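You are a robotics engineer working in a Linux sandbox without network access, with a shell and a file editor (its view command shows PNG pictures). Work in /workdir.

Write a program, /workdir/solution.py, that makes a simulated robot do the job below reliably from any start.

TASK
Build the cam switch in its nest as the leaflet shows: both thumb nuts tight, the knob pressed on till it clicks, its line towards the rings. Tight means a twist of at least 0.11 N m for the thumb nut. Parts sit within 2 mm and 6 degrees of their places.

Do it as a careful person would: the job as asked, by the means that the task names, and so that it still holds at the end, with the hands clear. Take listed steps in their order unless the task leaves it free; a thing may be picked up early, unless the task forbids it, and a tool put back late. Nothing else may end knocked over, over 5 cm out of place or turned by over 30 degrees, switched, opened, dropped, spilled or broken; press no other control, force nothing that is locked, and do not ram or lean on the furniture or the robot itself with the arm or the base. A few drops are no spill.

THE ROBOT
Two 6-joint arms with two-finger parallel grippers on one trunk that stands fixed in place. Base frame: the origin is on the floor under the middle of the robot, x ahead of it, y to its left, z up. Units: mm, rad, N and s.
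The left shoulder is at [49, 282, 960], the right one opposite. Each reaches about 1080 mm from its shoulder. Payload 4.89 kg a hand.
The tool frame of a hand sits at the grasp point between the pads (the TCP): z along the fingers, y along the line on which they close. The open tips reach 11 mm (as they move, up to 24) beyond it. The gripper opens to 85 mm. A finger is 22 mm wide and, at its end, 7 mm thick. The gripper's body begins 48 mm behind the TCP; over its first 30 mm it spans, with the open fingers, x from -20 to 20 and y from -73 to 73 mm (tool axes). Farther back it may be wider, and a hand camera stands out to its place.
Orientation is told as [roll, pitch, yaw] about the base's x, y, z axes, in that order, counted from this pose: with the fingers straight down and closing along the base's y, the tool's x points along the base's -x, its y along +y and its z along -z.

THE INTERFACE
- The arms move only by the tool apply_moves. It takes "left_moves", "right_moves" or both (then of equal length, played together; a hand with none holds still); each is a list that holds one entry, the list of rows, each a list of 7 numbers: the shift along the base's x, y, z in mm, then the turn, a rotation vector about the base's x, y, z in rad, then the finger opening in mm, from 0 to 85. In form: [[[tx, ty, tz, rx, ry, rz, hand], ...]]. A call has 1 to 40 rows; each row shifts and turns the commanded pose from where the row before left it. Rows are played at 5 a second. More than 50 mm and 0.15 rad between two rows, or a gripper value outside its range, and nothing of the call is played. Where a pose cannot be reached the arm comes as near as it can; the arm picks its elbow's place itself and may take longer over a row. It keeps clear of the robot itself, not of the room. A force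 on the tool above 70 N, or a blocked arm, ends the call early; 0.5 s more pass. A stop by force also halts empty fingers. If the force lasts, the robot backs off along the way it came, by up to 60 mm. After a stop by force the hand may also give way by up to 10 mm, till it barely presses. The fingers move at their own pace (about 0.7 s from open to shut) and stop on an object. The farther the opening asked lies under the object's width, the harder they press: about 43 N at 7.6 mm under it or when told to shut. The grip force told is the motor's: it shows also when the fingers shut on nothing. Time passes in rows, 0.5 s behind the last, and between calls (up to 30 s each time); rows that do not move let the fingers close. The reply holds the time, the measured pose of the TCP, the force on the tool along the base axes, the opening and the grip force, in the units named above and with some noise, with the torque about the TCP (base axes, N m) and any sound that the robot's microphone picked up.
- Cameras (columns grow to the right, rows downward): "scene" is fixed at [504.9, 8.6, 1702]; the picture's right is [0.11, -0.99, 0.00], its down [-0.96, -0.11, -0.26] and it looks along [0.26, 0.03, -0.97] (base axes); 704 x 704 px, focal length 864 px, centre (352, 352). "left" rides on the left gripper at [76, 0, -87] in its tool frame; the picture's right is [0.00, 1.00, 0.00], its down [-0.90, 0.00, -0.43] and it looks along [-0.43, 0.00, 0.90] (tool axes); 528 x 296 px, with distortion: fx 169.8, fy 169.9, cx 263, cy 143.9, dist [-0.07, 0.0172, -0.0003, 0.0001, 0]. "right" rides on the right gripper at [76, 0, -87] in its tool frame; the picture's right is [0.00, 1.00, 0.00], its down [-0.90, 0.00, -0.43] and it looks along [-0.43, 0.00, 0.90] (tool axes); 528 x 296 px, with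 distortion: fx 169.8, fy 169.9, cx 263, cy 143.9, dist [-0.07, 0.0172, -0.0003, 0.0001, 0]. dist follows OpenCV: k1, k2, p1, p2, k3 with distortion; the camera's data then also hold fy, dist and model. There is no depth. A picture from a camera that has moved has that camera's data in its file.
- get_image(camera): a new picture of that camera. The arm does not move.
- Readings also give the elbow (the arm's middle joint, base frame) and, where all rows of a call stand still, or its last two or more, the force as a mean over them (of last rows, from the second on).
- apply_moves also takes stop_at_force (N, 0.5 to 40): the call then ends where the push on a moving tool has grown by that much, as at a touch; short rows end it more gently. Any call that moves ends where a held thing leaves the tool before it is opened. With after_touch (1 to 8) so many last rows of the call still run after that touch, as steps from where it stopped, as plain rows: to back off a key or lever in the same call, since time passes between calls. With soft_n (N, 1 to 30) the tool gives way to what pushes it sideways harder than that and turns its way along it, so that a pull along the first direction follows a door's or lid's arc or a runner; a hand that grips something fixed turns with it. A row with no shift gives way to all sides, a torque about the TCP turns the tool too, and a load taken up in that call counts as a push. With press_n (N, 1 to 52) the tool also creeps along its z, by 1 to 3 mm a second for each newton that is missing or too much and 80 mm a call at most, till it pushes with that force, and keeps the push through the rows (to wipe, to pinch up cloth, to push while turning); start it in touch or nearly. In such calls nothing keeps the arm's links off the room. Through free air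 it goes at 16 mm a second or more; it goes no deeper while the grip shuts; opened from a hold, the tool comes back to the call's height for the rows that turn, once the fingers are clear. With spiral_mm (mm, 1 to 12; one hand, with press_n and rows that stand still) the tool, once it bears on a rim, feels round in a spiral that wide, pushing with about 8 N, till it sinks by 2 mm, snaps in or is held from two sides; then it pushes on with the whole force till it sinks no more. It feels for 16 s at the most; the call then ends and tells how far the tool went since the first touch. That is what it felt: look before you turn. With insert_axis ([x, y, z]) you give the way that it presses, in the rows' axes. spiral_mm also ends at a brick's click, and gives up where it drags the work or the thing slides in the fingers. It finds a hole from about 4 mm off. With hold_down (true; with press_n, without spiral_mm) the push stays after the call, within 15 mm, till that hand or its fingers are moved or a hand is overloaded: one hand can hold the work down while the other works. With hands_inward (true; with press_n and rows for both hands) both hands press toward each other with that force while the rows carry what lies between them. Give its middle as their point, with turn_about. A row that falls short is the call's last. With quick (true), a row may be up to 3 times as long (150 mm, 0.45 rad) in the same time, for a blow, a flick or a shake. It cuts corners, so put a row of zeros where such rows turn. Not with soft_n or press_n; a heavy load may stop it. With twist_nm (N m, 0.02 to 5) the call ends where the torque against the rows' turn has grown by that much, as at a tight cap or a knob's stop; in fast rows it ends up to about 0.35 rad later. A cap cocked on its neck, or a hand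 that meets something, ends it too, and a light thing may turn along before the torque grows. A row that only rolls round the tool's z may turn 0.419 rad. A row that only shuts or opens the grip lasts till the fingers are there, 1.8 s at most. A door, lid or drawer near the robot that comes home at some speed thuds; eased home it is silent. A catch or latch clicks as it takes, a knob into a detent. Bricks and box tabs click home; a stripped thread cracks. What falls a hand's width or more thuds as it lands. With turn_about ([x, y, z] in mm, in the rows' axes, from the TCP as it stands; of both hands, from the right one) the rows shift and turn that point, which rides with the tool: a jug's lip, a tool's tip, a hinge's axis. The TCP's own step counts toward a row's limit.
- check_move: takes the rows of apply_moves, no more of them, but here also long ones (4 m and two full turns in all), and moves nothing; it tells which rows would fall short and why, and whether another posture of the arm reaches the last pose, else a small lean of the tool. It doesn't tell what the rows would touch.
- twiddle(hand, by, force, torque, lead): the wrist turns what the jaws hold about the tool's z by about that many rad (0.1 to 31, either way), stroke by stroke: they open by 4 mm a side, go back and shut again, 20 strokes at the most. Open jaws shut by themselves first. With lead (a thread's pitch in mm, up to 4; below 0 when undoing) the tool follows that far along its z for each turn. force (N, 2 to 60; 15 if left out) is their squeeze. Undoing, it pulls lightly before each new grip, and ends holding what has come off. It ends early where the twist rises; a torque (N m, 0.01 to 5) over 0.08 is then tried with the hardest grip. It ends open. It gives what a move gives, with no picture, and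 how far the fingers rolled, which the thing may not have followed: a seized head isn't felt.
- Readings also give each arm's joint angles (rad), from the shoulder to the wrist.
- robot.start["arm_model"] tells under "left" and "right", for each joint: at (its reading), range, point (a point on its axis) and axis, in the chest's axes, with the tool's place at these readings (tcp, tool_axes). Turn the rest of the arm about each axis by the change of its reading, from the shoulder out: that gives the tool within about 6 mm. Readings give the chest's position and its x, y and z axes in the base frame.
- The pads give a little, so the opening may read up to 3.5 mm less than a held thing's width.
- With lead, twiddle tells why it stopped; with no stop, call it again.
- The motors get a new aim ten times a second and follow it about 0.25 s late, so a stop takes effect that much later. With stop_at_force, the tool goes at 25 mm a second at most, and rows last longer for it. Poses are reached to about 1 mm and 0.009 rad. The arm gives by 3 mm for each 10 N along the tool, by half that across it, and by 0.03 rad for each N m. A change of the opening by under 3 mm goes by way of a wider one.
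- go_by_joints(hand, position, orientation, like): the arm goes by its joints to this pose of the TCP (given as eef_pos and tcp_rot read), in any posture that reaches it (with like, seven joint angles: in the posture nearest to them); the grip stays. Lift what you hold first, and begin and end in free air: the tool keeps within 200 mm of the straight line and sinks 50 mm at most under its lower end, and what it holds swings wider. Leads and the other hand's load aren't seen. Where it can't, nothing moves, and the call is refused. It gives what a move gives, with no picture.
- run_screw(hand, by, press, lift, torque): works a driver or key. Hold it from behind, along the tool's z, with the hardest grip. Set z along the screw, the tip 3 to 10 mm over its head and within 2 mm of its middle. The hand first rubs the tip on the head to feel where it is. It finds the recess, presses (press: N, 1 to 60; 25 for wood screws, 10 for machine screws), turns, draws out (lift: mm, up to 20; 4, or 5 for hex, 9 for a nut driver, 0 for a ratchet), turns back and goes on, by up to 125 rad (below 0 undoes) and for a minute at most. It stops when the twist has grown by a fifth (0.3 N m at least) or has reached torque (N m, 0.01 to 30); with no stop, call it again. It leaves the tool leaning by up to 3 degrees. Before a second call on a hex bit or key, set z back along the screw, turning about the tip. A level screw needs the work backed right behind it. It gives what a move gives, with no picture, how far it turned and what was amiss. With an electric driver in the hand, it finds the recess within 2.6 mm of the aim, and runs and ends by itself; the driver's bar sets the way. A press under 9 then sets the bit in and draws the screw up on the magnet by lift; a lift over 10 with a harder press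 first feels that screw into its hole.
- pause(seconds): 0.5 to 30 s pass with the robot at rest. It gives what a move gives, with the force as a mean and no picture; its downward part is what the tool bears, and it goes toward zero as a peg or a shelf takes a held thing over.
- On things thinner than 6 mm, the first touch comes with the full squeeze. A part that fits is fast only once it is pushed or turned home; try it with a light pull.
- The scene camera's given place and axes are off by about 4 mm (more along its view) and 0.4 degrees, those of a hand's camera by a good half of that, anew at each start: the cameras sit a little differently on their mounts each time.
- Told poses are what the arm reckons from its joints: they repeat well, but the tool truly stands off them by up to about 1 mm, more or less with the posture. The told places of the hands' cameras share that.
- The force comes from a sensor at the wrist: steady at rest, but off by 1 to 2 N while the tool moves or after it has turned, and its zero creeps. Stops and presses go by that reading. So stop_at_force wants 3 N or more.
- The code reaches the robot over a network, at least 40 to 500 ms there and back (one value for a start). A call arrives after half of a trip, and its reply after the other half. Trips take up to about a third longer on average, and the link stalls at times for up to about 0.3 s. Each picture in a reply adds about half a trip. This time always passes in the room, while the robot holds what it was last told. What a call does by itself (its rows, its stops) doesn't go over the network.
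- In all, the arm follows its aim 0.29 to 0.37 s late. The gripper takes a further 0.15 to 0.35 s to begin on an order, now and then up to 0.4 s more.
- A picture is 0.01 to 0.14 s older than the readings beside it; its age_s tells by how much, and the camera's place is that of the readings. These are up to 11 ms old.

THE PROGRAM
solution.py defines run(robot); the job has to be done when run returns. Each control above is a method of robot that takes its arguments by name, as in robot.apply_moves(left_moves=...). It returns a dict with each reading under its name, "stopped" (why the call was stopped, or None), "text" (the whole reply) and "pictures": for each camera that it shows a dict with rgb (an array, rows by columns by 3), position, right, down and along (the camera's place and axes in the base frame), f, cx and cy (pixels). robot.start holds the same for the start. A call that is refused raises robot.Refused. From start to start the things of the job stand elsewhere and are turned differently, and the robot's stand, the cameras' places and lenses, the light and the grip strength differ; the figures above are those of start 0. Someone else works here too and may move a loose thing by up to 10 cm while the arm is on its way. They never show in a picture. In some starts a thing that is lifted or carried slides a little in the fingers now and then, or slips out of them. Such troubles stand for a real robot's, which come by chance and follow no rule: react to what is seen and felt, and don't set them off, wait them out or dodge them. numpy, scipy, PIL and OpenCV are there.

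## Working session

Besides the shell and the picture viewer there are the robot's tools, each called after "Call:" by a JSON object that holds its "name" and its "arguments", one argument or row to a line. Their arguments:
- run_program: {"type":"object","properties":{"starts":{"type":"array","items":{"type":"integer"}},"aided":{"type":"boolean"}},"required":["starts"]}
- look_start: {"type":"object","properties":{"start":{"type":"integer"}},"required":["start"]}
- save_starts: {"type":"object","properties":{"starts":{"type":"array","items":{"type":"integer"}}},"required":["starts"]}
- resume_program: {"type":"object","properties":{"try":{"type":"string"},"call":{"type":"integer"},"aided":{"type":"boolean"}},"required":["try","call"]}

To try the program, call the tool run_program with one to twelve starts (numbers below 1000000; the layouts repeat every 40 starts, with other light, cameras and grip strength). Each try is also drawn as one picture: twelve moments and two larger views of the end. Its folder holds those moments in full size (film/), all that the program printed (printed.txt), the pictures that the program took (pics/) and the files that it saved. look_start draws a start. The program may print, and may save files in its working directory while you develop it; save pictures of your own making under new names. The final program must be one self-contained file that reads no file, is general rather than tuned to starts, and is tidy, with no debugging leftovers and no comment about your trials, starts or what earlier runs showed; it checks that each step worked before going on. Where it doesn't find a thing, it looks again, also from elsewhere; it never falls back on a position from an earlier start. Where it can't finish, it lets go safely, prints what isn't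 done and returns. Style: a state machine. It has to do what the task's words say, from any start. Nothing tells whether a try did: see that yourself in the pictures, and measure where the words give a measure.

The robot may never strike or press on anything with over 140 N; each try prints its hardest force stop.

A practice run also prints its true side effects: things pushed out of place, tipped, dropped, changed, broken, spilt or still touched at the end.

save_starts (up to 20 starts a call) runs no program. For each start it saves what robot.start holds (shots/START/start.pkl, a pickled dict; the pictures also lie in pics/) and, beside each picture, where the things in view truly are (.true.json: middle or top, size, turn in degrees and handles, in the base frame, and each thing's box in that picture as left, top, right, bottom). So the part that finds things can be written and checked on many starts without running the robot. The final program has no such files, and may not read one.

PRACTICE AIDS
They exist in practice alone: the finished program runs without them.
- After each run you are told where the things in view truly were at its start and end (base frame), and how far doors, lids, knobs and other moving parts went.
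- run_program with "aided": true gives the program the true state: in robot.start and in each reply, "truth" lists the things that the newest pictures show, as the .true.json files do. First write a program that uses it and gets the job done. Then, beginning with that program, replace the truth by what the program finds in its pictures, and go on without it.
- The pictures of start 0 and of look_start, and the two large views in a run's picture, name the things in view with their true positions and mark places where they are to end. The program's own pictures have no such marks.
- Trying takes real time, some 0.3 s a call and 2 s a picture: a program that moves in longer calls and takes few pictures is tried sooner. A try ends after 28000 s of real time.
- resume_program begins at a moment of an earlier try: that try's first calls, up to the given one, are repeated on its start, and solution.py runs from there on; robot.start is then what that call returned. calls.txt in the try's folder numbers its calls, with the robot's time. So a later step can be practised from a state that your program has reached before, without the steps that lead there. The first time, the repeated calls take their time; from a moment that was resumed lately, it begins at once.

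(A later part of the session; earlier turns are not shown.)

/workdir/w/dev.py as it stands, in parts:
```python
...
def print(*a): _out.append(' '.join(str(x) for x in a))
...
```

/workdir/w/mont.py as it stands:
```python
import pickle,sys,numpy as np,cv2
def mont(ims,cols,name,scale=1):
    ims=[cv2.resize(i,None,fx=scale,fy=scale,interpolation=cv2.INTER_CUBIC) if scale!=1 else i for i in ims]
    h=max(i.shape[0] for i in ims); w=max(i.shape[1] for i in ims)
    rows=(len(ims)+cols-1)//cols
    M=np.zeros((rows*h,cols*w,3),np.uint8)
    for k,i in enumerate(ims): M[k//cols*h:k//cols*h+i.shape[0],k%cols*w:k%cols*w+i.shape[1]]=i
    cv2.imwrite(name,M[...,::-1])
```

```bash
cd /workdir && cat w/dev.py w/x_keys.py && cat src/e_bench.py && ls runs | tail -30
```

```text
# ---- dev wrapper
import pickle as _pk, traceback as _tb, time as _tm, os as _os
CFG=globals().get('CFG',{})
class _Rec:
    def __init__(s,robot): s._r=robot; s.start=robot.start; s.Refused=robot.Refused; s.log=[('start',{},robot.start)]; s.truth=robot.start.get('truth'); s.t=0; s.wall={}; s.extra=[]
    def __getattr__(s,name):
        f=getattr(s._r,name)
        def g(**kw):
            t0=_tm.time(); r=f(**kw); s.wall[name]=s.wall.get(name,0)+_tm.time()-t0; s.log.append((name,kw,r))
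            if r.get('truth'): s.truth=r['truth']
            s.t=r.get('time',s.t)
            extra={k:v for k,v in r.items() if not k.startswith(('left','right','chest','stopped in row')) and k not in('text','time','truth','pictures','taken','stopped')}
            if r.get('stopped') and 'as much as was asked' not in r['stopped']: extra['stopped']=r['stopped'][:160]
            if extra: print(f'  [{len(s.log)-1} {name} t={s.t}]',extra)
            return r
        return g
_run=run
import builtins as _bi
_out=[]
def print(*a): _out.append(' '.join(str(x) for x in a))
class _Stop(BaseException): pass
def run(robot):
    global REC,PLAN,RNG
    np.set_printoptions(suppress=True,precision=2,linewidth=200)
    REC=_Rec(robot)
    key=tuple(int(round(x)) for x in list(robot.start['left_eef_pos'])+list(robot.start['right_eef_pos']))
    PLAN=dict(CFG.get('all',{})); PLAN.update(CFG.get(CFG.get('keys',{}).get(key),{})); print('plan',key,PLAN); RNG=np.random.default_rng([abs(k) for k in key]+[PLAN.get('seed',0)])
    try: _run(REC)
    except _Stop: print('stopped by plan')
    except Exception: print('CRASH',_tb.format_exc())
    print('wall',{k:round(v) for k,v in REC.wall.items()},'cpu',round(_tm.process_time()),'calls',len(REC.log),_out[-1][-400:])
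    _pk.dump(REC.log,open('log.pkl','wb')); _pk.dump(REC.extra,open('extra.pkl','wb')); open('dev.txt','w').write('\n'.join(_out)+'\n'); _bi.print(_out[-1][-500:])
_names={'shaft plate':'shaft plate','blue contact deck':'blue deck','red contact deck':'red deck','yellow contact deck':'yellow deck','dial plate':'dial plate','switch cam':'cam','thumb nut':'thumb nut','bar knob':'knob'}
def _true(kind,pose):
    c=apply(pose,[0,0,36 if kind is PLATE else 8 if kind is NUT else kind.middle[2]])
    T=[t for t in (REC.truth or []) if _names.get(t['name'])==kind.name]
    if not T: return None,c
    return min(T,key=lambda t:length(np.array(t['centre'])-c)),c
def dev_seen(tag,thing,*a):
    t,c=_true(thing.kind,thing.pose)
    print('  ',tag,thing.kind.name,thing.xy,f'{thing.score:.2f}',*[np.round(np.array(x,float),2) for x in a],'| true-est',None if t is None else (np.round(t['centre']-c,1).tolist(),round(float(np.degrees(wrap(np.radians(t['yaw'])-yaw_of(thing.pose),thing.kind.period))),1),t['tilt']))
def dev_loose(bench):
    odd=[]
    for p in bench.loose:
        t,c=_true(p.kind,p.pose)
        if not p.sure or (REC.truth and (t is None or length(np.array(t['centre'])-c)>6)): odd.append((p.kind.name,p.xy.round().tolist(),round(p.score,2),p.sure,t and t['centre']))
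    miss=Counter(k.name for k in bench.wanted)-Counter(p.kind.name for p in bench.loose)
    if odd or miss: print('   loose odd',odd,'missing',dict(miss))
def dev_held(arm,kind,held,slide,score):
    t,c=_true(kind,arm.pose@held)
    REC.extra.append(('held',len(REC.log)-1,arm.side,kind.name,arm.pose@arm.camera,arm.pose@held))
    print('   held',numbers_of(held)[:3],f'slide {slide:.1f} score {score:.2f}','w',arm.read('grip_width'),*(('true-est in hand',arm.pose[:3,:3].T@(t['centre']-c),'tilt',t['tilt']) if t else ()))
def dev_arm(tag,arm,lift):
    print('  ',tag,f'foot {arm.pose[2,3]-lift:.1f}',arm.pose[:2,3],arm.read('tcp_rot').tolist(),'F',arm.read('ft_force'),'T',arm.read('torque').tolist(),'w',arm.read('grip_width'),'stop' if arm.reading['stopped'] else '')
def dev_study(views,kind,places,others):
    REC.extra.append(('study',len(REC.log)-1,[dict(rgb=np.uint8(v.rgb),pose=v.pose,f=v.focal[0],fy=v.focal[1],cx=v.centre[0]+.5,cy=v.centre[1]+.5,dist=v.dist) for v in views],kind.name,np.float32(places),[(o.kind.name,o.pose) for o in others],REC.truth))
    print('   study',kind.name,len(views),'views, truth',[(t['centre'],t['yaw'],t['tilt']) for t in REC.truth or [] if _names.get(t['name'])==kind.name])
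def dev_found(found,evidence,filled):
    for p in sorted(found,key=evidence)[::-1][:3]: print('     cand',p.middle,f'tilt {np.degrees(p.tilt):.0f} score {p.score:.2f} ev {evidence(p):.0f} fill {filled(p):.2f}')
def dev_fault(job,phase,place=None):
    k=(len(job.bench.built),phase); arm=job.arm
    if phase=='carry' and PLAN.get('drops',{}).get(k[0],0)>0:
        PLAN['drops'][k[0]]-=1; frac=RNG.uniform(*PLAN.get('frac',(0,1))); real=arm.call; print('   FAULT',k,round(frac,2))
        tilt=RNG.normal(0,PLAN.get('tilt',.08),2)
        def call(control,**kw):
            del arm.call
            rows=kw[arm.side+'_moves'][0]; mv=list(range(1,len(rows))); j=mv[int(frac*len(mv))]
            rows.insert(1,[0.,0.,0.,*np.clip(tilt,-.1,.1).tolist(),0.,0.]); j+=1
            rows=(rows+[[0.]*7]*3)[:j+2]+[[0.]*7]*2
            for r in rows[j:]: r[6]=min(85,job.grasp.width+20)
            arm.reading=REC.apply_moves(**{arm.side+'_moves':[rows]}); arm.load=None; arm.take_stock(); raise Mishap('dropped on purpose')
        for a in job.arms:
            if a is not arm: job.park(a)
        arm.call=call; job.visits.clear()
    f=PLAN.get(k) if PLAN.get('lasting') else PLAN.pop(k,None)
    if f is None: return
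    print('   FAULT',k,f)
    def drop():
        arm.reading=REC.apply_moves(**{arm.side+'_moves':[[[0.]*6+[job.grasp.width+14]]*4]}); arm.grip(0,arm.load)
    if phase=='lift':
        arm.move(arm.stance+stance(0,0,f[0]),arm.stance+stance(0,0,f[0],0,f[1])); drop()
    if phase=='carry':
        job.travel(at_height(place+stance(f[0],f[1],0,0,f[2]),job.travel_z)); drop()
    if phase=='insert':
        arm.move(np.r_[apply(frame(*arm.stance),f),arm.stance[3:]])
def dev_twist(job,rolled,twist):
    t,_=_true(NUT,job.bench.seated(job.step).pose)
    print('   twiddled',rolled,twist,job.arm.pose[:3,3]-job.bench.seated(job.step).pose[:3,3],job.arm.read('grip_width'),t and (t['centre'],t['yaw']))
    if PLAN.pop((len(job.bench.built),'bind'),0): print('   FAULT bind'); return rolled,0.2
    return rolled,twist
def _trace(name,f):
    def g(self):
        print(f'{name[3:].upper()} step {len(self.bench.built)} call {len(REC.log)-1} t={REC.t}')
        if len(REC.log)>PLAN.get('calls',900) or len(self.bench.built)>=PLAN.get('until',99): raise _Stop()
        return f(self)
    return g
if 'Job' in globals():
    if 'patch' in globals(): patch()
    for _n in [n for n in dir(Job) if n.startswith('do_')]: setattr(Job,_n,_trace(_n,getattr(Job,_n)))

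CFG={"keys":{(589, 244, 1043, 646, -281, 979): 0, (595, 226, 989, 666, -279, 1063): 1, (556, 66, 1055, 611, -399, 1024): 2, (612, 464, 968, 614, -170, 1051): 3, (498, 353, 1044, 550, -108, 1004): 4, (672, 338, 1048, 650, -235, 1034): 5, (620, 296, 1044, 640, -341, 995): 6, (722, 357, 984, 567, -214, 1057): 7, (698, 256, 996, 714, -240, 993): 8, (541, 148, 1037, 511, -322, 970): 9, (668, 273, 1013, 556, -361, 988): 10, (575, 221, 1028, 579, -235, 1067): 11, (535, 168, 1029, 534, -172, 1076): 12, (596, 196, 967, 599, -212, 1012): 13, (535, 168, 1056, 653, -346, 1035): 14, (507, 327, 1015, 554, -87, 1050): 15, (662, 183, 1016, 533, -331, 1058): 16, (678, 257, 1004, 679, -367, 1019): 17, (635, 326, 1019, 634, -210, 982): 18, (581, 134, 992, 648, -297, 1051): 19}}
# --------------------------------------------------------------- the bench

@dataclass
class Grasp:
    arm: Arm
    part: Thing
    place: np.ndarray
    width: float
    opening: float
    pitch: float             # of the hand, for setting the part down
    exact: bool              # upright and in the middle, as fitting needs it
    cost: float


DETOUR, NO_GAIN = 10.0, 100.0    # costs of a grasp that is not exact, and of one that leaves the part as it lies


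def hold(part, grip, flip, lean, shift):
    """The hand's pose for a grip on a part as it lies, the pitch that sets it down more upright, and a cost."""
    kind = part.kind
    face = part.pose @ frame(yaw=grip.yaw + flip)
    roll = np.arcsin(np.clip(face[2, 1], -1, 1))
    if abs(roll) > 0.6:
        return None
    level = frame(*apply(face, grip.points.mean(0)), np.arctan2(-face[0, 1], face[1, 1]), 0, roll)
    lying = inverse(level) @ part.pose
    tilt = np.arctan2(lying[0, 2], lying[2, 2])
    foot = apply(lying, kind.points)[:, 2].min()
    tips = foot + kind.grip_z if abs(tilt) < 0.5 else max(foot + 1.5, -14)
    pad = level @ frame(shift, 0, tips + (PAD_HALF - 1) * abs(np.sin(lean)), 0, lean)

    # A part rights itself from a small tilt; one on its head goes by way of its side.
    wanted, slack = lean - tilt, 0.45
    if abs(tilt) >= 2.3:
        wanted, slack = lean - wrap(tilt - PI) - np.copysign(PI / 2, lean), 0.05
    pitch = np.clip(wanted, *LEAN_RANGE)
    cost = 30 * abs(pitch - wanted) + 20 * abs(roll)
    if abs(pitch - wanted) > slack:
        pitch, cost = lean, NO_GAIN
    standing = frame(pitch=pitch) @ inverse(pad) @ part.pose
    overhang = apply(standing, kind.points)[:, 2].min() + (PAD_HALF - 1) * abs(np.sin(pitch))
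    pad = pad @ frame(z=max(overhang + 0.5, 0) / np.cos(pitch))
    across, _, up = apply(inverse(pad) @ face, grip.points).T
    depth = np.minimum(up, PAD_HALF - np.abs(across)).max()
    return (pad @ frame(z=tip_reach(grip.width)), pitch, cost + 15 / depth) if depth > 2.5 else None


class Bench:
    """What is known of the things on the bench, and where the hands fit between them."""

    def __init__(self, arms):
        self.arms, self.builder = arms, None
        self.z = BENCH_Z
        self.outline = self.nest = self.leaflet = None
        self.built, self.loose = [], []
        self.clutter = []        # what was taken for a part, or met where nothing should be
        self.missed = []         # the stances of grasps that took hold of nothing
        self.scene_error = np.zeros(3)

    # ---- what is where

    @property
    def fixed(self):
        return [thing for thing in (self.nest, self.leaflet) if thing] + self.built

    @property
    def wanted(self):
        return [step.kind for step in STEPS[len(self.built):]]

    @property
    def top(self):
        """How high the things stand, apart from the leaflet."""
        return max([self.z + 30] + [thing.points[:, 2].max() for thing in self.things(self.leaflet)])

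    @property
    def safe_z(self):
        """The height at which an empty hand passes over them."""
        return max(self.top, self.z + ON_SHAFT) + 38

    def things(self, but=None):
        return [thing for thing in self.fixed + self.loose if thing is not but]

    def seated(self, step):
        return Thing(step.kind, self.nest.pose @ frame(*step.seat))

    def stands(self, part):
        return part.tilt < 1e-3 and abs(part.pose[2, 3] - self.z) < 0.1

    def find_fallen(self, views, step, guess=None):
        """Finds a step's part on its seat or lying anyhow: near a guess, or else, less surely, around the nest."""
        kind, seated = step.kind, self.seated(step)
        xy, half = (guess.xy, 16 + kind.radius / 2) if guess else (self.nest.xy, 85)
        least = {"brass": 0.58, "dark": 0.64}.get(kind.colour, 0.72) if guess else 0.55
        others = [thing for thing in self.things() if length(thing.xy - xy) < half + 60 + thing.kind.radius]
        places = grid(*(np.arange(-half, half, 2.5) + middle for middle in xy), self.z + np.arange(4, 105, 2.5))
        gaps = np.min([places[:, 2] - self.z] + [thing.distance(places) for thing in others
                                                 if thing is not self.leaflet], 0)
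        vain = np.any([thing.distance(places) < 0 for thing in [self.leaflet] + self.clutter * (not guess)], 0)
        places = places[(gaps > 2) & (gaps < kind.radius + 2) & ~vain]
        dev_study(views, kind, places, others)  # DEV
        poses = likely_poses(views, kind, places, others) if views and len(places) else ()
        return locate(views, kind, [seated.pose, (guess or seated).pose, *poses], others, self.z, least)

    def chart(self, view, middle, half):
        chart = Chart(view, middle, half, self.z)
        chart.keep_within(np.vstack([circle(1050, *arm.base[:2]) for arm in self.arms]))
        if self.outline is not None:
            chart.keep_within(np.vstack([self.outline, chart.bench_outline()]))
        for thing in self.fixed + self.clutter:
            chart.cover(thing)
        return chart

    def take_in(self, view):
        """Brings what is known up to date with a wide picture."""
        chart = self.chart(view, (750, 50), 520)
        first_sight = self.nest is None
        if first_sight and not self.find_fixtures(chart):
            return
        before, self.loose = self.loose, []
        for kind in (BLUE, YELLOW, RED, DIAL, PLATE, KNOB, CAM, NUT):
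            unseen, seen = [part for part in before if part.kind is kind], []
            for found in chart.find(kind, self.wanted.count(kind)):
                found.sure = first_sight
                seen.append(next((part for part in unseen if length(part.xy - found.xy) < 9), found))
                unseen = [part for part in unseen if part not in seen]
            self.loose += (seen + unseen)[:self.wanted.count(kind)]

    def find_fixtures(self, chart):
        outline = chart.bench_outline()
        if not len(outline):
            return False
        chart.keep_within(outline)
        leaflet = chart.find_leaflet()
        if leaflet is None:
            return False
        chart.cover(leaflet)
        for guess in chart.find(NEST):
            ray = guess.middle - chart.view.eye      # its sides mirror the bench, so the guess is loose along the ray
            poses = [frame(*ray[:2] * z / ray[2]) @ guess.pose for z in np.linspace(-NEST_TOP, NEST_TOP, 9)]
            self.nest = best_of(fit([chart.view], Thing(NEST, pose), (5, 5, 0, 0.2, 0, 0))[0] for pose in poses)
            self.outline, self.leaflet = outline, leaflet
            self.builder = min(self.arms, key=lambda arm: max(
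                length(self.seated(step).xy - arm.base[:2]) for step in STEPS))
        return self.nest is not None

    def refine(self, view, guesses, others=()):
        """The best fit from the guesses of a standing thing, each also turned crosswise."""
        return best_of(fit([view], Thing(guess.kind, guess.pose @ frame(yaw=turn)), (5, 5, 0, 0.2, 0, 0), others)[0]
                       for guess in guesses for turn in (0, guess.kind.period / 2))

    def correct(self, nest):
        """Moves all that was seen from afar by as much as the nest has turned out to be off."""
        error = nest.middle - self.nest.middle
        for thing in self.things():
            thing.pose = frame(*error) @ thing.pose
        self.outline = self.outline + error[:2]
        self.scene_error += error
        self.nest, self.z = nest, nest.pose[2, 3]

    # ---- where a hand fits

    def clearance(self, places, opening, things=None):
        middles, radii = hand_shape(opening)
        points = np.array([apply(frame(*place), middles) for place in places])
        return min([np.inf] + [(thing.distance(points) - radii).min() for thing in things or self.things()
                               if length(points[..., :2] - thing.xy).min() < thing.kind.radius + 80])

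    def route(self, arm, place, z):
        """Stances that take a hand to a place at the height z or over it, drawn back where the way is not free."""
        start, end = arm.raised(max(arm.stance[2], z)), at_height(place, max(place[2], z))
        routes = [[start, end]] + [[start, *(stance(p[0] - back, *p[1:4]) for p in (start, end)), end]
                                   for back in (0, 40, 80, 120, 180)]
        for route in routes:
            way = np.vstack([np.linspace(a, b, 12)[1:-1] for a, b in zip(route, route[1:])])
            if max(map(arm.stretch, way)) < 1 and self.clearance(way, arm.opening) > 2:
                return route + [place]
        return routes[0] + [place]

    def skim(self, arm, route, kind, held):
        """Lowers a route to just over what stands on the way, so that a held part has not far to fall."""
        way, heights = subdivide(route, 18), []
        for place in way:
            part = Thing(kind, frame(*place) @ held)
            tops = [thing.points[:, 2].max() for thing in self.things(self.leaflet)
                    if length(thing.xy - part.xy) < thing.kind.radius + length(part.points[:, :2] - part.xy).max() + 6]
            z = place[2] + max([self.z + 12] + tops) + 10 - part.points[:, 2].min()
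            while z < place[2] and (arm.stretch(at_height(place, z)) > 1
                                    or self.clearance([at_height(place, z)], arm.load) < 6):
                z += 5
            heights.append(min(z, place[2]))
        way[:, 2] = maximum_filter1d(heights, 3)
        return way

    def viewpoint(self, arm, target, yaw, back=10.0, pitch=0.0, z=None):
        """The cost and the stance of the view of a point nearest to a wish; back is the camera's distance."""
        z = z or self.safe_z
        changes = grid(np.arange(-8, 9) * 0.4, (0, 0.15, 0.35, -0.15, -0.3, -0.45), (0, -30, 30, 70, 110, 160),
                       np.arange(0, max(self.safe_z - z, 0) + 20, 25))
        costs = np.abs(changes) @ (1.5, 3, 1 / 30, 1 / 50)
        for i in np.argsort(costs):
            turn, nod, farther, higher = changes[i]
            camera = apply(frame(0, 0, 0, yaw + turn, pitch + nod), arm.camera[:3, 3])
            over = apply(frame(*target, yaw + turn), [-back - farther, 0, 0]) - camera
            place = stance(*over[:2], z + higher, yaw + turn, pitch + nod)
            _, down, depth = apply(inverse(frame(*place) @ arm.camera), target)
            both = place, at_height(place, max(place[2], self.safe_z))
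            if (-0.62 < down / depth < 0.3 and place[4] >= LEAN_RANGE[0]
                    and max(map(arm.stretch, both)) < 0.995 and self.clearance(both, 85) > 6):
                return costs[i], place
        return np.inf, None

    def plan_grasp(self, part, arms, may_fit=True):
        """The cheapest grasp of a part, or None."""
        best = None
        leans = np.arange(LEAN_RANGE[0], LEAN_RANGE[1] + 0.01, 0.1).round(2)
        ways = sorted(product(leans, (0, -4, 4, -8, 8, -13, 13)), key=lambda way: 12 * abs(way[0]) + abs(way[1]) / 6)
        for (lean, shift), grip, flip in product(ways, part.kind.grips, (0, PI)):
            true = may_fit and grip.true and lean == shift == 0 and part.tilt < 1e-3
            least = DETOUR * (not true) + 12 * abs(lean) + abs(shift) / 6 + 3 * (not grip.true)
            found = None if best and least > best.cost else hold(part, grip, flip, lean, shift)
            for arm in arms if found else ():
                place = arm.stance_of(found[0])
                cost = least + found[2] + 0.4 * abs(place[3] - arm.heading(place))
                cost += sum(DETOUR * (length((place - miss) * [1, 1, 1, 40, 40, 40]) < 15) for miss in self.missed)
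                if arm is not self.builder:
                    cost += 2 + DETOUR * true
                if best and cost + 1 > best.cost:
                    continue
                if max(map(arm.stretch, (place, at_height(place, self.safe_z)))) > 0.993:
                    continue
                if part.distance(apply(found[0], hand_shape(grip.width + 2)[0]), pins=False).min() < 0:
                    continue
                shutting = min(self.clearance([place], grip.width + gap, self.things(part)) for gap in (0, 4))
                if shutting < -1:
                    continue
                cost += DETOUR * max(1 - shutting, 0)
                descent = [place + stance(0, 0, up) for up in (0, 8, 20, 40)]
                for gap in (8.0, 5.0, 3.0, 2.0):
                    opening = grip.width + 2 * gap
                    if best and cost + 8 / gap > best.cost:
                        break
                    room = self.clearance(descent, opening, [part] + self.things(part))
                    if room > 0.3 and (best is None or cost + 8 / room < best.cost):
                        best = Grasp(arm, part, place, grip.width, opening, found[1],
                                     true and arm is self.builder, cost + 8 / room)
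        return best

    def plan_setdown(self, grasp, held):
        """The stance that stands a held part on a free spot where the builder can go on with it, or None."""
        arm, kind = grasp.arm, grasp.part.kind
        spots = grid(np.arange(450, 950, 15.0), np.arange(-400, 500, 15.0), [self.z + 2])
        margins = {LEAFLET: 50, NEST: 15}
        room = np.min([thing.distance(spots) - margins.get(thing.kind, 0) for thing in self.things() + self.clutter]
                      + [[cv2.pointPolygonTest(np.float32(self.outline), spot[:2], True) for spot in spots]], 0)
        room -= kind.radius
        cost = length(spots[:, :2] - arm.stance[:2]) + 15 * np.maximum(35 - room, 0)
        spots = [spots[i] for i in np.argsort(cost) if room[i] > 6
                 and self.builder.stretch(stance(*spots[i, :2], self.safe_z, self.builder.heading(spots[i]))) < 0.96]
        for spot, turn in product(spots[:20] + spots[20::15], (0, 1, -1, 2, -2, 3, -3, 4)):
            yaw = arm.stance[3] + arm.heading(spot) - arm.heading(arm.stance) + turn * PI / 4
            hanging = Thing(kind, frame(0, 0, 0, yaw, grasp.pitch) @ held)
            hand = frame(*(spot[:2] - hanging.xy), self.z - hanging.points[:, 2].min(), yaw, grasp.pitch)
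            place = arm.stance_of(hand)
            both = place, at_height(place, self.safe_z + 20)
            if max(map(arm.stretch, both)) > 0.99 or self.clearance(both, grasp.width + 16) < 4:
                continue
            if hanging.tilt < 0.5:
                return place
            sequel = self.plan_grasp(Thing(kind, hand @ held), [self.builder])
            if sequel and sequel.cost < NO_GAIN:
                return place
        return None


019_start90
019_start92
019_start94
019_start97
019_start98
020_start20
020_start21
020_start22
020_start23
020_start24
020_start25
020_start26
020_start27
020_start28
020_start29
020_start30
020_start31
021_start29
026_start123
026_start136
026_start163
026_start201
026_start212
026_start218
026_start225
026_start23
026_start244
026_start250
026_start29
026_start50
```

```bash
cd /workdir && ls runs/026_start23 && grep -n "INSERT step 8\|INSERT step 9" runs/026_start23/dev.txt | head; awk '/INSPECT step (8|9)/{f=1} f{print; n++} n>60{exit}' runs/026_start23/dev.txt | cut -c1-260
```

```text
calls.txt
dev.txt
extra.pkl
film
film.png
log.pkl
pics
printed.txt
solution.py
168:INSERT step 8 call 282 t=627.8
INSPECT step 8 call 280 t=623.4
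   held [  0.27   0.   -29.8 ] slide 0.2 score 0.67 w 14.8 true-est in hand [0.65 0.31 0.2 ] tilt 1
INSERT step 8 call 282 t=627.8
   probe 0 0 [ 0.35 -0.14]
   probed foot -1.8 [798.9 109.5] [0.002, 0.002, -0.782] F [-1.3  1.   2.7] T [0.07, 0.06, 0.01] w 14.8 
   probe 1.2 0 [ 0.85 -1.14]
   probed foot 1.7 [799.6 109. ] [0.002, -0.002, -0.782] F [-2.2  1.  10. ] T [0.04, 0.06, 0.0] w 14.8 
   probe -1.2 0 [-1.15  0.96]
   probed foot 2.1 [797.5 110.4] [0.002, -0.002, -0.782] F [-2.2  1.4  8.9] T [-0.03, 0.07, -0.01] w 14.8 
   probe 0 1.1 [0.45 0.56]
   probed foot 2.3 [799.3 109.9] [0.002, -0.002, -0.784] F [-2.4  0.9  9.1] T [0.0, 0.06, 0.0] w 14.8 
   probe 0 -1.1 [-0.85 -1.04]
   probed foot 2.2 [798.1 108.3] [0.002, -0.002, -0.784] F [-2.3  1.1  8.9] T [0.0, 0.07, -0.01] w 14.8 
   probe 2.5 0 [ 2.15 -1.74]
   probed foot 2.5 [800.9 107.6] [0.002, -0.002, -0.784] F [-2.6  0.7  9.2] T [0.02, 0.05, -0.02] w 14.8 
   probe -2.5 0 [-2.15  1.86]
   probed foot 1.9 [796.5 111.5] [0.002, -0.002, -0.784] F [-2.4  1.5  9. ] T [-0.07, 0.04, -0.01] w 14.8 
insert: the thumb nut does not go on
RECOVER step 8 call 306 t=667.5
SHIFT step 8 call 308 t=670.2
  [309 apply_moves t=674.0] {'stopped': 'stopped in row 12 (left hand): the held thing left the tool; the commanded pose is now the measured one'}
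shift: the left hand does not hold its part: it is 0.0 mm open
RECOVER step 8 call 309 t=674.0
SURVEY step 8 call 311 t=677.4
   loose odd [('thumb nut', [790.0, 188.0], 0.52, False, [791.0, 212.0, 737.0])] missing {}
CHOOSE step 8 call 314 t=683.7
STUDY step 8 call 314 t=683.7
study: the left hand did not get where it was sent
RECOVER step 8 call 316 t=694.1
SURVEY step 8 call 318 t=697.1
   loose odd [('thumb nut', [815.0, 250.0], 0.49, False, [794.0, 217.0, 737.0])] missing {}
CHOOSE step 8 call 321 t=706.0
STUDY step 8 call 321 t=706.0
study: the left hand did not get where it was sent
RECOVER step 8 call 323 t=716.4
SURVEY step 8 call 325 t=719.4
   loose odd [('thumb nut', [815.0, 250.0], 0.49, False, [792.0, 216.0, 737.0])] missing {}
CHOOSE step 8 call 328 t=728.0
STUDY step 8 call 328 t=728.0
study: the left hand did not get where it was sent
RECOVER step 8 call 330 t=738.4
SURVEY step 8 call 332 t=741.4
   loose odd [('thumb nut', [815.0, 250.0], 0.49, False, [791.0, 216.0, 737.0])] missing {}
CHOOSE step 8 call 335 t=750.0
STUDY step 8 call 335 t=750.0
study: the left hand did not get where it was sent
RECOVER step 8 call 337 t=760.5
SURVEY step 8 call 339 t=763.5
   loose odd [('thumb nut', [815.0, 250.0], 0.49, False, [791.0, 216.0, 737.0])] missing {}
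CHOOSE step 8 call 342 t=772.4
STUDY step 8 call 342 t=772.4
study: the left hand did not get where it was sent
RECOVER step 8 call 344 t=782.9
SURVEY step 8 call 346 t=785.8
   loose odd [('thumb nut', [788.0, 188.0], 0.53, False, [790.0, 216.0, 737.0])] missing {}
CHOOSE step 8 call 349 t=794.5
STUDY step 8 call 349 t=794.5
study: the left hand did not get where it was sent
RECOVER step 8 call 351 t=805.0
SURVEY step 8 call 353 t=808.0
   loose odd [('thumb nut', [815.0, 257.0], 0.47, False, [793.0, 222.0, 737.0])] missing {}
```

```bash
cd /workdir && cat w/lib.py | head -60; grep -h -A1 "probe " runs/026_start*/dev.txt runs/019_start*/dev.txt | grep probed | awk '{print $3}' | sort -n | uniq -c | head -60
```

```text
import sys,pickle,json,time,glob; sys.path.insert(0,'w')
from mont import mont
exec(''.join(open(f).read() for f in sorted(glob.glob('src/*.py'))))
names={'shaft plate':PLATE,'blue contact deck':BLUE,'red contact deck':RED,'yellow contact deck':YELLOW,'dial plate':DIAL,'switch cam':CAM,'thumb nut':NUT,'bar knob':KNOB}
np.set_printoptions(suppress=True,precision=2,linewidth=200)
def hit(v,uv,z):
    r=least_squares(lambda p:v.project(np.r_[p,z])-uv,v.pose[:2,3]+v.pose[:2,2]*30); return r.x
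def overlay(v,sets,scale=4,box=None):
    uvs=[v.project(s) for s in sets]
    if box is None:
        a=np.vstack(uvs); c=(a.min(0)+a.max(0))/2; h=(a.max(0)-a.min(0)).max()/2+10; box=(c[0]-h,c[1]-h,2*h); scale=380/(2*h)
    M=np.array([[scale,0,-box[0]*scale],[0,scale,-box[1]*scale]])
    im=cv2.warpAffine(np.uint8(v.rgb),M,(int(box[2]*scale),)*2,flags=cv2.INTER_CUBIC)
    for k,uv in enumerate(uvs):
        for p in (uv-box[:2])*scale: cv2.circle(im,tuple(np.int32(p*8)),10,[(255,0,255),(0,255,255),(255,255,0)][k%3],-1,cv2.LINE_AA,3)
    return im
import re,copy
KINDS={k.name:k for k in (NEST,PLATE,BLUE,RED,YELLOW,DIAL,CAM,NUT,KNOB,LEAFLET)}
class _R: pass
def views_of(run):
    L=pickle.load(open(run+'/log.pkl','rb')); txt=open(run+'/dev.txt').read()
    r=_R(); r.start=L[0][2]; arms={s:Arm(r,s) for s in('left','right')}
    for m in re.finditer(r'calibrated (\w+) \d+ \[(.*?)\]',txt):
        arms[m[1]].camera=arms[m[1]].camera@frame(*np.array(m[2].split(),float)/[1,1,1,1e3,1e3,1e3]); arms[m[1]].calibrated=True
    states=[(int(m[3]),m[1],int(m[2])) for m in re.finditer(r'^([A-Z]+) step (\d+) call (\d+)',txt,re.M)]
    for i,(n,k,rep) in enumerate(L):
        for s in arms:
            if s+'_moves' in k or k.get('hand')==s: arms[s].reading=rep
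        if n=='get_image' and k['camera']!='scene':
            a=arms[k['camera']]; st=[s for s in states if s[0]<i][-1]
            yield i,st[1],st[2],View(rep['pictures'][a.side],a.pose@a.camera,165),rep.get("truth"),copy.copy(a)
def true_thing(t):
    k=names[t['name']]; return Thing(k,frame(*t['centre'][:2],t['centre'][2]-(36 if k is PLATE else 8 if k is NUT else np.floor(k.middle[2])),np.radians(t['yaw'])))
def studies(pattern):
    for f in sorted(glob.glob(pattern+'/extra.pkl')):
        for e in pickle.load(open(f,'rb')):
            if e[0]=='study':
                yield f.split('/')[1],e[1],[View(p,p['pose'],165) for p in e[2]],KINDS[e[3]],np.float64(e[4]),[Thing(KINDS[n],p) for n,p in e[5]],[t for t in e[6] or [] if names.get(t['name']) is KINDS[e[3]]]
def pic(path):
    p=json.load(open(path+'.json')); p['rgb']=cv2.imread(path+'.png')[...,::-1].copy(); return p
      1 -4.4
      5 -4.2
      6 -4.1
     16 -4.0
     18 -3.9
     15 -3.8
     18 -3.7
     20 -3.6
     21 -3.5
     28 -3.4
     22 -3.3
     26 -3.2
     22 -3.1
     15 -3.0
     13 -2.9
      6 -2.8
      6 -2.7
      3 -2.6
      1 -2.1
      1 -1.8
      1 -1.1
      1 0.2
      1 1.7
      1 1.9
      1 2.1
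      1 2.2
      1 2.3
      1 2.5
```

```bash
cd /workdir && cat > w/t_pull.py <<'E'
import pickle,numpy as np
L=pickle.load(open('runs/026_start23/log.pkl','rb'))
for i in range(282,310):
    n,k,r=L[i]
    if n!='apply_moves': print(i,n); continue
    rows=np.array(k['left_moves'][0])
    pl=[t for t in r.get('truth') or [] if t['name'] in('shaft plate',)]
    print(i,len(rows),rows[:,:3].sum(0).round(1),{a:b for a,b in k.items() if a!='left_moves'},r['left_eef_pos'],r['left_ft_force'],r['left_grip_width'],(r['stopped'] or '')[:40],[t['centre'] for t in pl])
E
python3 w/t_pull.py; grep -h -A3 "INSERT step [89]" runs/0{19,26}_start*/dev.txt | grep "probed\|down" | cut -c1-140 | head -70
```

```text
282 get_image
283 3 [ 0.1 -0.  -9.5] {'stop_at_force': 10} [798.0, 109.6, 844.4] [0.5, 0.2, 0.4] 14.8  [[815.0, 90.0, 774.0]]
284 1 [ 0.   0.  -5.5] {} [798.0, 109.5, 839.5] [0.3, 0.4, 0.1] 14.8  [[815.0, 90.0, 774.0]]
285 1 [ 0.4 -0.1  0. ] {} [798.9, 109.2, 839.2] [0.1, 0.2, 0.1] 14.8  [[815.0, 90.0, 774.0]]
286 6 [ 0.  0. -6.] {'stop_at_force': 12} [798.9, 109.5, 834.5] [-1.3, 1.0, 2.7] 14.8  [[815.0, 90.0, 774.0]]
287 1 [0. 0. 6.] {} [798.9, 109.5, 838.4] [0.7, -0.5, -2.7] 14.8  [[814.0, 91.0, 778.0]]
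288 1 [ 0.5 -0.7  0. ] {} [799.4, 108.2, 838.9] [0.4, 0.4, -2.2] 14.8  [[814.0, 91.0, 779.0]]
289 6 [ 0.  0. -6.] {'stop_at_force': 12} [799.6, 109.0, 838.0] [-2.2, 1.0, 10.0] 14.8  [[814.0, 90.0, 778.0]]
290 1 [0. 0. 6.] {} [799.7, 108.9, 838.2] [-0.3, -0.4, -1.0] 14.8  [[814.0, 90.0, 778.0]]
291 1 [-1.7  1.7  0. ] {} [797.4, 110.3, 838.6] [-0.1, -0.3, -2.1] 14.8  [[811.0, 92.0, 778.0]]
292 6 [ 0.  0. -6.] {'stop_at_force': 12} [797.5, 110.4, 838.4] [-2.2, 1.4, 8.9] 14.8  [[811.0, 92.0, 778.0]]
293 1 [0. 0. 6.] {} [797.7, 110.2, 838.5] [0.2, -0.5, -1.6] 14.8  [[811.0, 92.0, 778.0]]
294 1 [ 1.6 -0.1  0. ] {} [799.0, 109.9, 838.7] [-0.1, 0.2, -1.8] 14.8  [[812.0, 92.0, 778.0]]
295 6 [ 0.  0. -6.] {'stop_at_force': 12} [799.3, 109.9, 838.6] [-2.4, 0.9, 9.1] 14.8  [[813.0, 92.0, 778.0]]
296 1 [0. 0. 6.] {} [799.5, 109.7, 838.7] [0.3, -0.2, 0.5] 14.8  [[813.0, 92.0, 778.0]]
297 1 [-1.6 -1.6  0. ] {} [797.7, 108.3, 838.8] [0.3, 0.4, -1.7] 14.8  [[811.0, 91.0, 778.0]]
298 6 [ 0.  0. -6.] {'stop_at_force': 12} [798.1, 108.3, 838.5] [-2.3, 1.1, 8.9] 14.8  [[811.0, 91.0, 778.0]]
299 1 [0. 0. 6.] {} [797.6, 108.5, 838.5] [0.1, -0.1, -2.0] 14.8  [[811.0, 91.0, 778.0]]
300 1 [ 2.5 -1.   0. ] {} [799.7, 107.9, 839.1] [0.1, -0.3, -2.1] 14.8  [[812.0, 91.0, 778.0]]
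301 1 [ 0.4 -0.2  0. ] {} [800.7, 107.6, 839.0] [-0.9, -0.1, -0.6] 14.8  [[813.0, 90.0, 778.0]]
302 6 [ 0.  0. -6.] {'stop_at_force': 12} [800.9, 107.6, 838.8] [-2.6, 0.7, 9.2] 14.8  [[813.0, 90.0, 778.0]]
303 1 [0. 0. 6.] {} [801.0, 107.4, 838.9] [0.1, -0.3, 0.7] 14.8  [[813.0, 90.0, 778.0]]
304 1 [-4.   3.8  0. ] {} [796.4, 111.2, 838.3] [0.4, -0.9, -1.2] 14.8  [[810.0, 93.0, 778.0]]
305 6 [ 0.  0. -6.] {'stop_at_force': 12} [796.5, 111.5, 838.2] [-2.4, 1.5, 9.0] 14.8  [[811.0, 93.0, 778.0]]
306 1 [0. 0. 6.] {} [796.6, 111.4, 838.4] [0.0, -0.1, -1.8] 14.8  [[811.0, 93.0, 778.0]]
307 1 [0. 0. 0.] {} [796.6, 111.4, 838.4] [0.0, 0.1, -2.1] 14.8  [[811.0, 93.0, 778.0]]
308 2 [ 0.   0.  30.2] {} [796.2, 111.4, 868.9] [0.1, 0.3, -3.0] 14.8  [[807.0, 97.0, 807.0]]
309 12 [ -1.4  88.8 -87.3] {} [796.8, 206.6, 786.1] [-0.2, 2.7, 0.9] 0.0 stopped in row 12 (left hand): the held  [[813.0, 171.0, 764.0]]
   probed foot -3.1 [850.1 110.7] [0.0, 0.002, -0.783] F [ 0.3 -0.5  0.3] T [-0.15, -0.09, 0.0] w 14.8 
   down foot 72.5 [850.  110.7] [0.002, 0.004, -0.783] F [ 0.3 -0.8  0.6] T [0.04, 0.03, -0.02] w 14.8 stop
   probed foot -3.0 [881.5  71.5] [0.0, 0.0, -0.78] F [0.5 0.8 0.2] T [-0.1, 0.06, 0.04] w 14.8 
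   down foot 72.7 [882.   71.4] [0.0, 0.0, -0.78] F [ 0.  -0.6  0.5] T [0.08, -0.05, 0.02] w 14.8 stop
   probed foot -4.0 [699.  109.9] [0.0, -0.003, -0.789] F [-0.1 -0.3 -1.5] T [0.05, 0.03, 0.02] w 14.8 
   down foot 72.4 [699.  110.2] [0.0, -0.005, -0.789] F [0.2 0.1 0.3] T [-0.04, 0.06, -0.01] w 14.8 stop
   probed foot -2.9 [731.2  69.6] [-0.002, 0.0, -0.787] F [ 0.1  0.2 -0.5] T [-0.07, -0.01, 0.01] w 14.8 
   down foot 72.6 [731.3  69.7] [-0.003, -0.002, -0.787] F [-0.3  0.7  0.7] T [-0.12, -0.04, -0.03] w 14.8 stop
   probed foot -2.8 [798.5  60.1] [-0.002, -0.002, -0.791] F [0.  0.  0.1] T [0.0, 0.0, 0.02] w 14.8 
   down foot 72.8 [798.4  59.8] [-0.002, -0.002, -0.791] F [-0.1  0.3 -0.3] T [-0.04, 0.03, -0.01] w 14.8 stop
   probed foot -3.1 [831.2  18.8] [0.0, 0.002, -0.791] F [ 0.3  0.6 -0.1] T [-0.06, 0.01, 0.0] w 14.8 
   down foot 72.5 [831.4  18.6] [0.002, 0.002, -0.791] F [ 0.1 -0.1  0.1] T [0.07, -0.03, -0.01] w 14.8 stop
   probed foot -3.4 [749.1 110.1] [0.0, 0.0, -0.784] F [0.4 0.2 0.6] T [-0.02, 0.05, 0.0] w 14.7 
   down foot 72.0 [748.8 110. ] [0.0, 0.0, -0.784] F [-0.3 -0.4 -0.2] T [0.06, 0.0, 0.01] w 14.7 stop
   probed foot -3.4 [780.9  69.2] [0.0, -0.002, -0.784] F [ 0.2  0.5 -0.4] T [-0.08, 0.04, 0.01] w 14.7 
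   down foot 72.3 [781.2  69.1] [0.0, -0.002, -0.784] F [0.4 0.2 0.3] T [-0.01, 0.09, -0.02] w 14.7 stop
   probed foot -3.2 [798.5  10.2] [-0.003, 0.004, -0.784] F [-0.6  0.2  0.3] T [-0.04, -0.04, 0.01] w 14.8 
   down foot 72.7 [798.2  10.7] [-0.002, 0.002, -0.784] F [0.7 0.6 0.6] T [-0.08, 0.05, 0.02] w 14.8 stop
   probed foot -4.0 [831.1 -30.3] [-0.004, -0.002, -0.782] F [ 0.1 -0.5 -0.1] T [0.02, -0.01, 0.01] w 14.8 
   down foot 72.3 [831.3 -30.5] [-0.004, -0.002, -0.782] F [ 0.9  0.  -0.2] T [-0.01, 0.09, 0.01] w 14.8 stop
   probed foot -4.0 [848.8  59.5] [0.002, 0.0, -0.787] F [-0.4 -0.3 -0.8] T [0.1, 0.01, -0.01] w 14.7 
   down foot 72.5 [848.8  59.8] [0.002, -0.002, -0.787] F [-0.2  0.2  0.1] T [-0.06, -0.01, -0.01] w 14.7 stop
   probed foot -3.6 [881.3  19.1] [0.003, 0.002, -0.782] F [ 0.1 -0.2  0.2] T [0.06, 0.02, 0.02] w 14.7 
   down foot 72.7 [881.2  18.6] [0.002, 0.002, -0.782] F [-0.3  0.   0.5] T [0.0, -0.07, 0.03] w 14.7 stop
   probed foot -3.7 [749.2 -40.6] [0.0, 0.002, -0.782] F [-0.5  0.5 -1.4] T [-0.03, 0.02, -0.02] w 14.8 
   down foot 73.0 [749.2 -40.5] [0.0, 0.0, -0.782] F [0.3 0.4 0.5] T [-0.05, 0.06, 0.0] w 14.8 stop
   probed foot -3.1 [781.6 -80.3] [-0.003, -0.001, -0.782] F [-0.3 -0.2 -0.2] T [0.02, -0.05, 0.0] w 14.8 
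   down foot 72.6 [781.8 -80.5] [-0.003, 0.0, -0.782] F [0.4 0.  0.7] T [0.01, 0.07, 0.0] w 14.8 stop
   probed foot -3.9 [799.1   9.5] [-0.002, 0.004, -0.787] F [-0.4  0.6 -1.5] T [-0.01, -0.02, 0.01] w 14.8 
   down foot 72.6 [799.    9.6] [-0.002, 0.002, -0.787] F [-0.3  0.1 -0.3] T [-0.04, -0.06, 0.0] w 14.8 stop
   probed foot -3.1 [830.8 -30.1] [0.003, 0.0, -0.784] F [-0.4  0.2 -0.4] T [-0.05, -0.08, -0.01] w 14.8 
   down foot 72.7 [831.3 -30.1] [0.001, 0.0, -0.784] F [0.3 0.  0.9] T [-0.01, 0.05, -0.01] w 14.8 stop
   probed foot -2.7 [798.5  10.3] [-0.004, 0.0, -0.778] F [ 0.1  0.6 -0.2] T [-0.08, 0.0, -0.03] w 14.8 
   down foot 72.2 [798.3  10.4] [-0.002, -0.002, -0.778] F [-0.5  0.5  0.5] T [-0.04, -0.04, -0.01] w 14.8 stop
   probed foot -3.3 [831.8 -30.9] [-0.003, 0.0, -0.784] F [ 0.   0.1 -0.1] T [-0.02, 0.04, -0.02] w 14.8 
   down foot 72.4 [831.7 -31. ] [-0.003, 0.0, -0.784] F [-0.6 -0.8  0.5] T [0.08, -0.1, 0.01] w 14.8 stop
   probed foot -3.7 [699.1 109.6] [-0.002, -0.004, -0.786] F [ 0.7  1.2 -1.9] T [-0.12, 0.09, 0.01] w 14.8 
   down foot 72.8 [699.  109.6] [-0.002, -0.005, -0.786] F [-0.2  0.1  0.2] T [0.0, -0.03, 0.0] w 14.8 stop
   probed foot -3.9 [730.2  70. ] [0.0, 0.002, -0.787] F [ 0.1 -0.5 -1.7] T [0.07, -0.04, -0.01] w 14.8 
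   down foot 72.7 [730.3  70. ] [0.0, 0.002, -0.787] F [0.  0.  0.2] T [0.01, 0.01, -0.01] w 14.8 stop
   probed foot -4.1 [749.3 110.1] [-0.002, -0.002, -0.782] F [ 0.5  0.1 -2.1] T [0.01, -0.04, -0.01] w 14.8 
   down foot 72.5 [749.3 110.1] [-0.003, -0.002, -0.784] F [0.1 0.4 0.4] T [-0.03, 0.01, 0.01] w 14.8 stop
   probed foot -3.5 [781.7  70.3] [0.004, 0.0, -0.787] F [-0.4  0.3 -0.8] T [-0.05, 0.01, -0.04] w 14.8 
   down foot 72.9 [782.2  70.3] [0.004, -0.002, -0.787] F [0.3 0.5 0.5] T [-0.09, 0.04, 0.0] w 14.8 stop
   probed foot -3.8 [749.1  59.7] [-0.002, 0.0, -0.789] F [-0.6 -0.3 -0.4] T [0.06, -0.08, 0.01] w 14.7 
   down foot 72.8 [749.   59.7] [-0.002, -0.002, -0.789] F [-0.3  0.1  0.5] T [-0.01, -0.04, 0.0] w 14.7 stop
   probed foot -4.1 [780.8  19.7] [0.004, 0.001, -0.787] F [-1.   0.  -0.8] T [0.02, -0.1, 0.01] w 14.7 
   down foot 72.6 [780.8  19.6] [0.004, 0.001, -0.787] F [-0.5  0.   0.5] T [0.01, -0.04, 0.01] w 14.7 stop
   probed foot -3.6 [748.7 110.5] [0.0, 0.002, -0.787] F [ 0.2  0.3 -1.3] T [0.0, 0.0, 0.01] w 14.7 
   down foot 72.8 [748.5 110.5] [0.002, -0.001, -0.787] F [-0.1  0.2 -0.2] T [-0.03, -0.04, -0.01] w 14.7 stop
   probed foot -3.4 [781.   70.1] [0.0, 0.0, -0.79] F [ 0.2 -0.6 -0.2] T [0.09, 0.02, 0.0] w 14.7 
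   down foot 72.5 [781.   69.9] [0.002, 0.0, -0.79] F [-0.4  0.2  0.5] T [0.0, -0.07, -0.01] w 14.7 stop
   probed foot -3.8 [749.1   9.4] [0.002, 0.002, -0.787] F [ 0.2 -0.4 -2.5] T [0.05, 0.07, 0.01] w 14.8 
   down foot 72.3 [749.2   9.8] [0.002, 0.002, -0.787] F [-0.2  0.6  0. ] T [-0.06, -0.09, 0.01] w 14.5 stop
   probed foot -4.0 [780.7 -29.8] [-0.002, 0.0, -0.791] F [-0.4 -0.1 -0.7] T [0.01, -0.08, 0.0] w 14.8 
   down foot 72.6 [780.8 -29.9] [-0.002, 0.002, -0.789] F [-0.1 -0.4  0.8] T [0.09, -0.01, 0.01] w 14.8 stop
   probed foot -3.1 [750.6 108.3] [-0.002, 0.0, -0.782] F [ 0.  -0.1  0.1] T [0.01, 0.02, 0.01] w 14.8 
   down foot 72.7 [750.3 108.6] [0.0, -0.002, -0.782] F [-0.4  0.3  0.7] T [0.0, -0.1, 0.0] w 14.8 stop
   probed foot -4.2 [781.   69.4] [0.0, 0.0, -0.789] F [ 0.1  0.7 -0.1] T [-0.07, 0.05, 0.02] w 14.5 
   down foot 72.4 [781.2  69.4] [0.0, 0.0, -0.789] F [0.2 0.1 0.2] T [-0.03, 0.04, 0.0] w 14.5 stop
   probed foot -3.1 [748.5  10.4] [0.005, -0.002, -0.784] F [-0.2  0.3 -0.1] T [-0.06, -0.04, 0.01] w 14.7 
   down foot 71.8 [748.4  10.4] [0.005, -0.002, -0.785] F [ 0.1 -0.1 -0.1] T [0.0, 0.03, -0.01] w 14.7 stop
   probed foot -3.7 [780.6 -30.2] [-0.002, -0.002, -0.78] F [ 0.1 -0.3 -0.8] T [0.01, -0.01, 0.01] w 14.7 
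   down foot 72.9 [780.6 -30.3] [0.0, 0.0, -0.778] F [0.  0.  0.3] T [0.03, -0.01, 0.0] w 14.7 stop
   probed foot -3.9 [799.3  10.2] [-0.005, 0.003, -0.784] F [-0.2  0.3 -1.6] T [-0.01, 0.04, 0.01] w 14.9 
   down foot 72.7 [799.3  10.2] [-0.004, 0.003, -0.784] F [0.  0.  0.2] T [-0.01, 0.02, -0.01] w 14.9 stop
   probed foot -4.0 [830.8 -29.8] [-0.002, -0.005, -0.785] F [-0.3 -0.2 -1.6] T [-0.02, -0.06, -0.01] w 14.9 
   down foot 72.3 [831.  -30.1] [0.0, -0.004, -0.785] F [-0.3 -0.2  0.8] T [0.04, -0.06, 0.01] w 14.9 stop
   probed foot -3.8 [748.7  60. ] [-0.003, 0.0, -0.789] F [ 0.2  0.3 -2.7] T [-0.11, 0.01, -0.01] w 14.8 
   down foot 72.6 [748.7  60. ] [-0.002, -0.002, -0.789] F [-0.8 -0.2  0.6] T [0.03, -0.08, 0.0] w 14.8 stop
```

```bash
cd /workdir && cat > w/t_pull.py <<'E'
import pickle,numpy as np
L=pickle.load(open('runs/026_start23/log.pkl','rb'))
for i in range(278,294):
    n,k,r=L[i]
    pl=[(t['name'][:5],t['centre'],t['tilt']) for t in r.get('truth') or [] if t['name'] in('shaft plate','thumb nut','dial plate')]
    print(i,n,r.get('left_eef_pos'),r.get('left_ft_force'),r.get('heard'),pl)
E
python3 w/t_pull.py; grep -c "held thing left" runs/026_start23/dev.txt; grep "held \[" runs/026_start23/dev.txt | cut -c1-150
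```

```text
278 apply_moves [644.2, 127.9, 794.9] [0.3, -1.4, 1.8] None [('shaft', [815.0, 90.0, 774.0], 0), ('dial ', [815.0, 90.0, 793.0], 0), ('thumb', [631.0, 188.0, 738.0], 0), ('thumb', [646.0, 129.0, 738.0], 0)]
279 apply_moves [644.1, 128.0, 759.6] [0.8, 0.2, 0.4] None [('shaft', [815.0, 90.0, 774.0], 0), ('dial ', [815.0, 90.0, 793.0], 0), ('thumb', [631.0, 188.0, 738.0], 0), ('thumb', [646.0, 129.0, 738.0], 0)]
280 apply_moves [644.0, 128.0, 759.8] [0.8, 0.2, 0.8] None [('shaft', [815.0, 90.0, 774.0], 0), ('dial ', [815.0, 90.0, 793.0], 0), ('thumb', [631.0, 188.0, 738.0], 0), ('thumb', [645.0, 128.0, 738.0], 1)]
281 apply_moves [798.1, 109.4, 854.6] [-0.2, 0.6, -1.5] None [('shaft', [815.0, 90.0, 774.0], 0), ('dial ', [815.0, 90.0, 793.0], 0), ('thumb', [631.0, 188.0, 738.0], 0), ('thumb', [799.0, 109.0, 833.0], 1)]
282 get_image None None None [('shaft', [815.0, 90.0, 774.0], 0), ('dial ', [815.0, 90.0, 793.0], 0), ('thumb', [631.0, 188.0, 738.0], 0), ('thumb', [799.0, 109.0, 833.0], 1)]
283 apply_moves [798.0, 109.6, 844.4] [0.5, 0.2, 0.4] None [('shaft', [815.0, 90.0, 774.0], 0), ('dial ', [815.0, 90.0, 793.0], 0), ('thumb', [631.0, 188.0, 738.0], 0), ('thumb', [799.0, 109.0, 823.0], 1)]
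284 apply_moves [798.0, 109.5, 839.5] [0.3, 0.4, 0.1] None [('shaft', [815.0, 90.0, 774.0], 0), ('dial ', [815.0, 90.0, 793.0], 0), ('thumb', [631.0, 188.0, 738.0], 0), ('thumb', [799.0, 109.0, 818.0], 1)]
285 apply_moves [798.9, 109.2, 839.2] [0.1, 0.2, 0.1] None [('shaft', [815.0, 90.0, 774.0], 0), ('dial ', [815.0, 90.0, 793.0], 0), ('thumb', [631.0, 188.0, 738.0], 0), ('thumb', [800.0, 109.0, 818.0], 1)]
286 apply_moves [798.9, 109.5, 834.5] [-1.3, 1.0, 2.7] None [('shaft', [815.0, 90.0, 774.0], 0), ('dial ', [815.0, 90.0, 793.0], 0), ('thumb', [631.0, 188.0, 738.0], 0), ('thumb', [800.0, 109.0, 813.0], 1)]
287 apply_moves [798.9, 109.5, 838.4] [0.7, -0.5, -2.7] None [('shaft', [814.0, 91.0, 778.0], 4), ('dial ', [814.0, 90.0, 798.0], 4), ('thumb', [631.0, 188.0, 738.0], 0), ('thumb', [800.0, 109.0, 817.0], 4)]
288 apply_moves [799.4, 108.2, 838.9] [0.4, 0.4, -2.2] None [('shaft', [814.0, 91.0, 779.0], 5), ('dial ', [815.0, 89.0, 798.0], 5), ('thumb', [631.0, 188.0, 738.0], 0), ('thumb', [800.0, 108.0, 817.0], 5)]
289 apply_moves [799.6, 109.0, 838.0] [-2.2, 1.0, 10.0] None [('shaft', [814.0, 90.0, 778.0], 5), ('dial ', [815.0, 89.0, 797.0], 5), ('thumb', [631.0, 188.0, 738.0], 0), ('thumb', [801.0, 109.0, 816.0], 5)]
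290 apply_moves [799.7, 108.9, 838.2] [-0.3, -0.4, -1.0] None [('shaft', [814.0, 90.0, 778.0], 5), ('dial ', [815.0, 89.0, 797.0], 5), ('thumb', [631.0, 188.0, 738.0], 0), ('thumb', [801.0, 109.0, 817.0], 5)]
291 apply_moves [797.4, 110.3, 838.6] [-0.1, -0.3, -2.1] None [('shaft', [811.0, 92.0, 778.0], 5), ('dial ', [812.0, 91.0, 798.0], 5), ('thumb', [631.0, 188.0, 738.0], 0), ('thumb', [798.0, 111.0, 817.0], 5)]
292 apply_moves [797.5, 110.4, 838.4] [-2.2, 1.4, 8.9] None [('shaft', [811.0, 92.0, 778.0], 5), ('dial ', [812.0, 91.0, 797.0], 5), ('thumb', [631.0, 188.0, 738.0], 0), ('thumb', [798.0, 111.0, 817.0], 5)]
293 apply_moves [797.7, 110.2, 838.5] [0.2, -0.5, -1.6] None [('shaft', [811.0, 92.0, 778.0], 5), ('dial ', [813.0, 91.0, 798.0], 5), ('thumb', [631.0, 188.0, 738.0], 0), ('thumb', [798.0, 110.0, 817.0], 5)]
2
   held [ -0.43   0.   -25.4 ] slide 0.6 score 0.93 w 56.0 true-est in hand [-0.01  0.42  0.5 ] tilt 0
   held [ -0.71   0.   -21.4 ] slide 0.2 score 0.90 w 56.0 true-est in hand [ 0.28  0.93 -0.3 ] tilt 0
   held [ -0.48   0.   -26.3 ] slide -1.0 score 0.96 w 22.0 true-est in hand [0.45 0.82 0.2 ] tilt 0
   held [  0.25   0.   -22.4 ] slide -0.1 score 0.93 w 56.0 true-est in hand [ 0.21  0.83 -0.6 ] tilt 0
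   held [ -0.48   0.   -25.9 ] slide -0.3 score 0.96 w 22.4 true-est in hand [-0.41  0.53  0.1 ] tilt 0
   held [ -0.69   0.   -23.9 ] slide -0.3 score 0.99 w 48.0 true-est in hand [0.11 0.47 0.3 ] tilt 0
   held [  0.09   0.   -27.5 ] slide -0.8 score 0.96 w 22.0 true-est in hand [-0.28  0.47  0.8 ] tilt 0
   held [ -0.62   0.   -22.9 ] slide -0.4 score 1.00 w 48.0 true-est in hand [-0.28  0.6  -0.5 ] tilt 0
   held [  0.27   0.   -29.8 ] slide 0.2 score 0.67 w 14.8 true-est in hand [0.65 0.31 0.2 ] tilt 1
```

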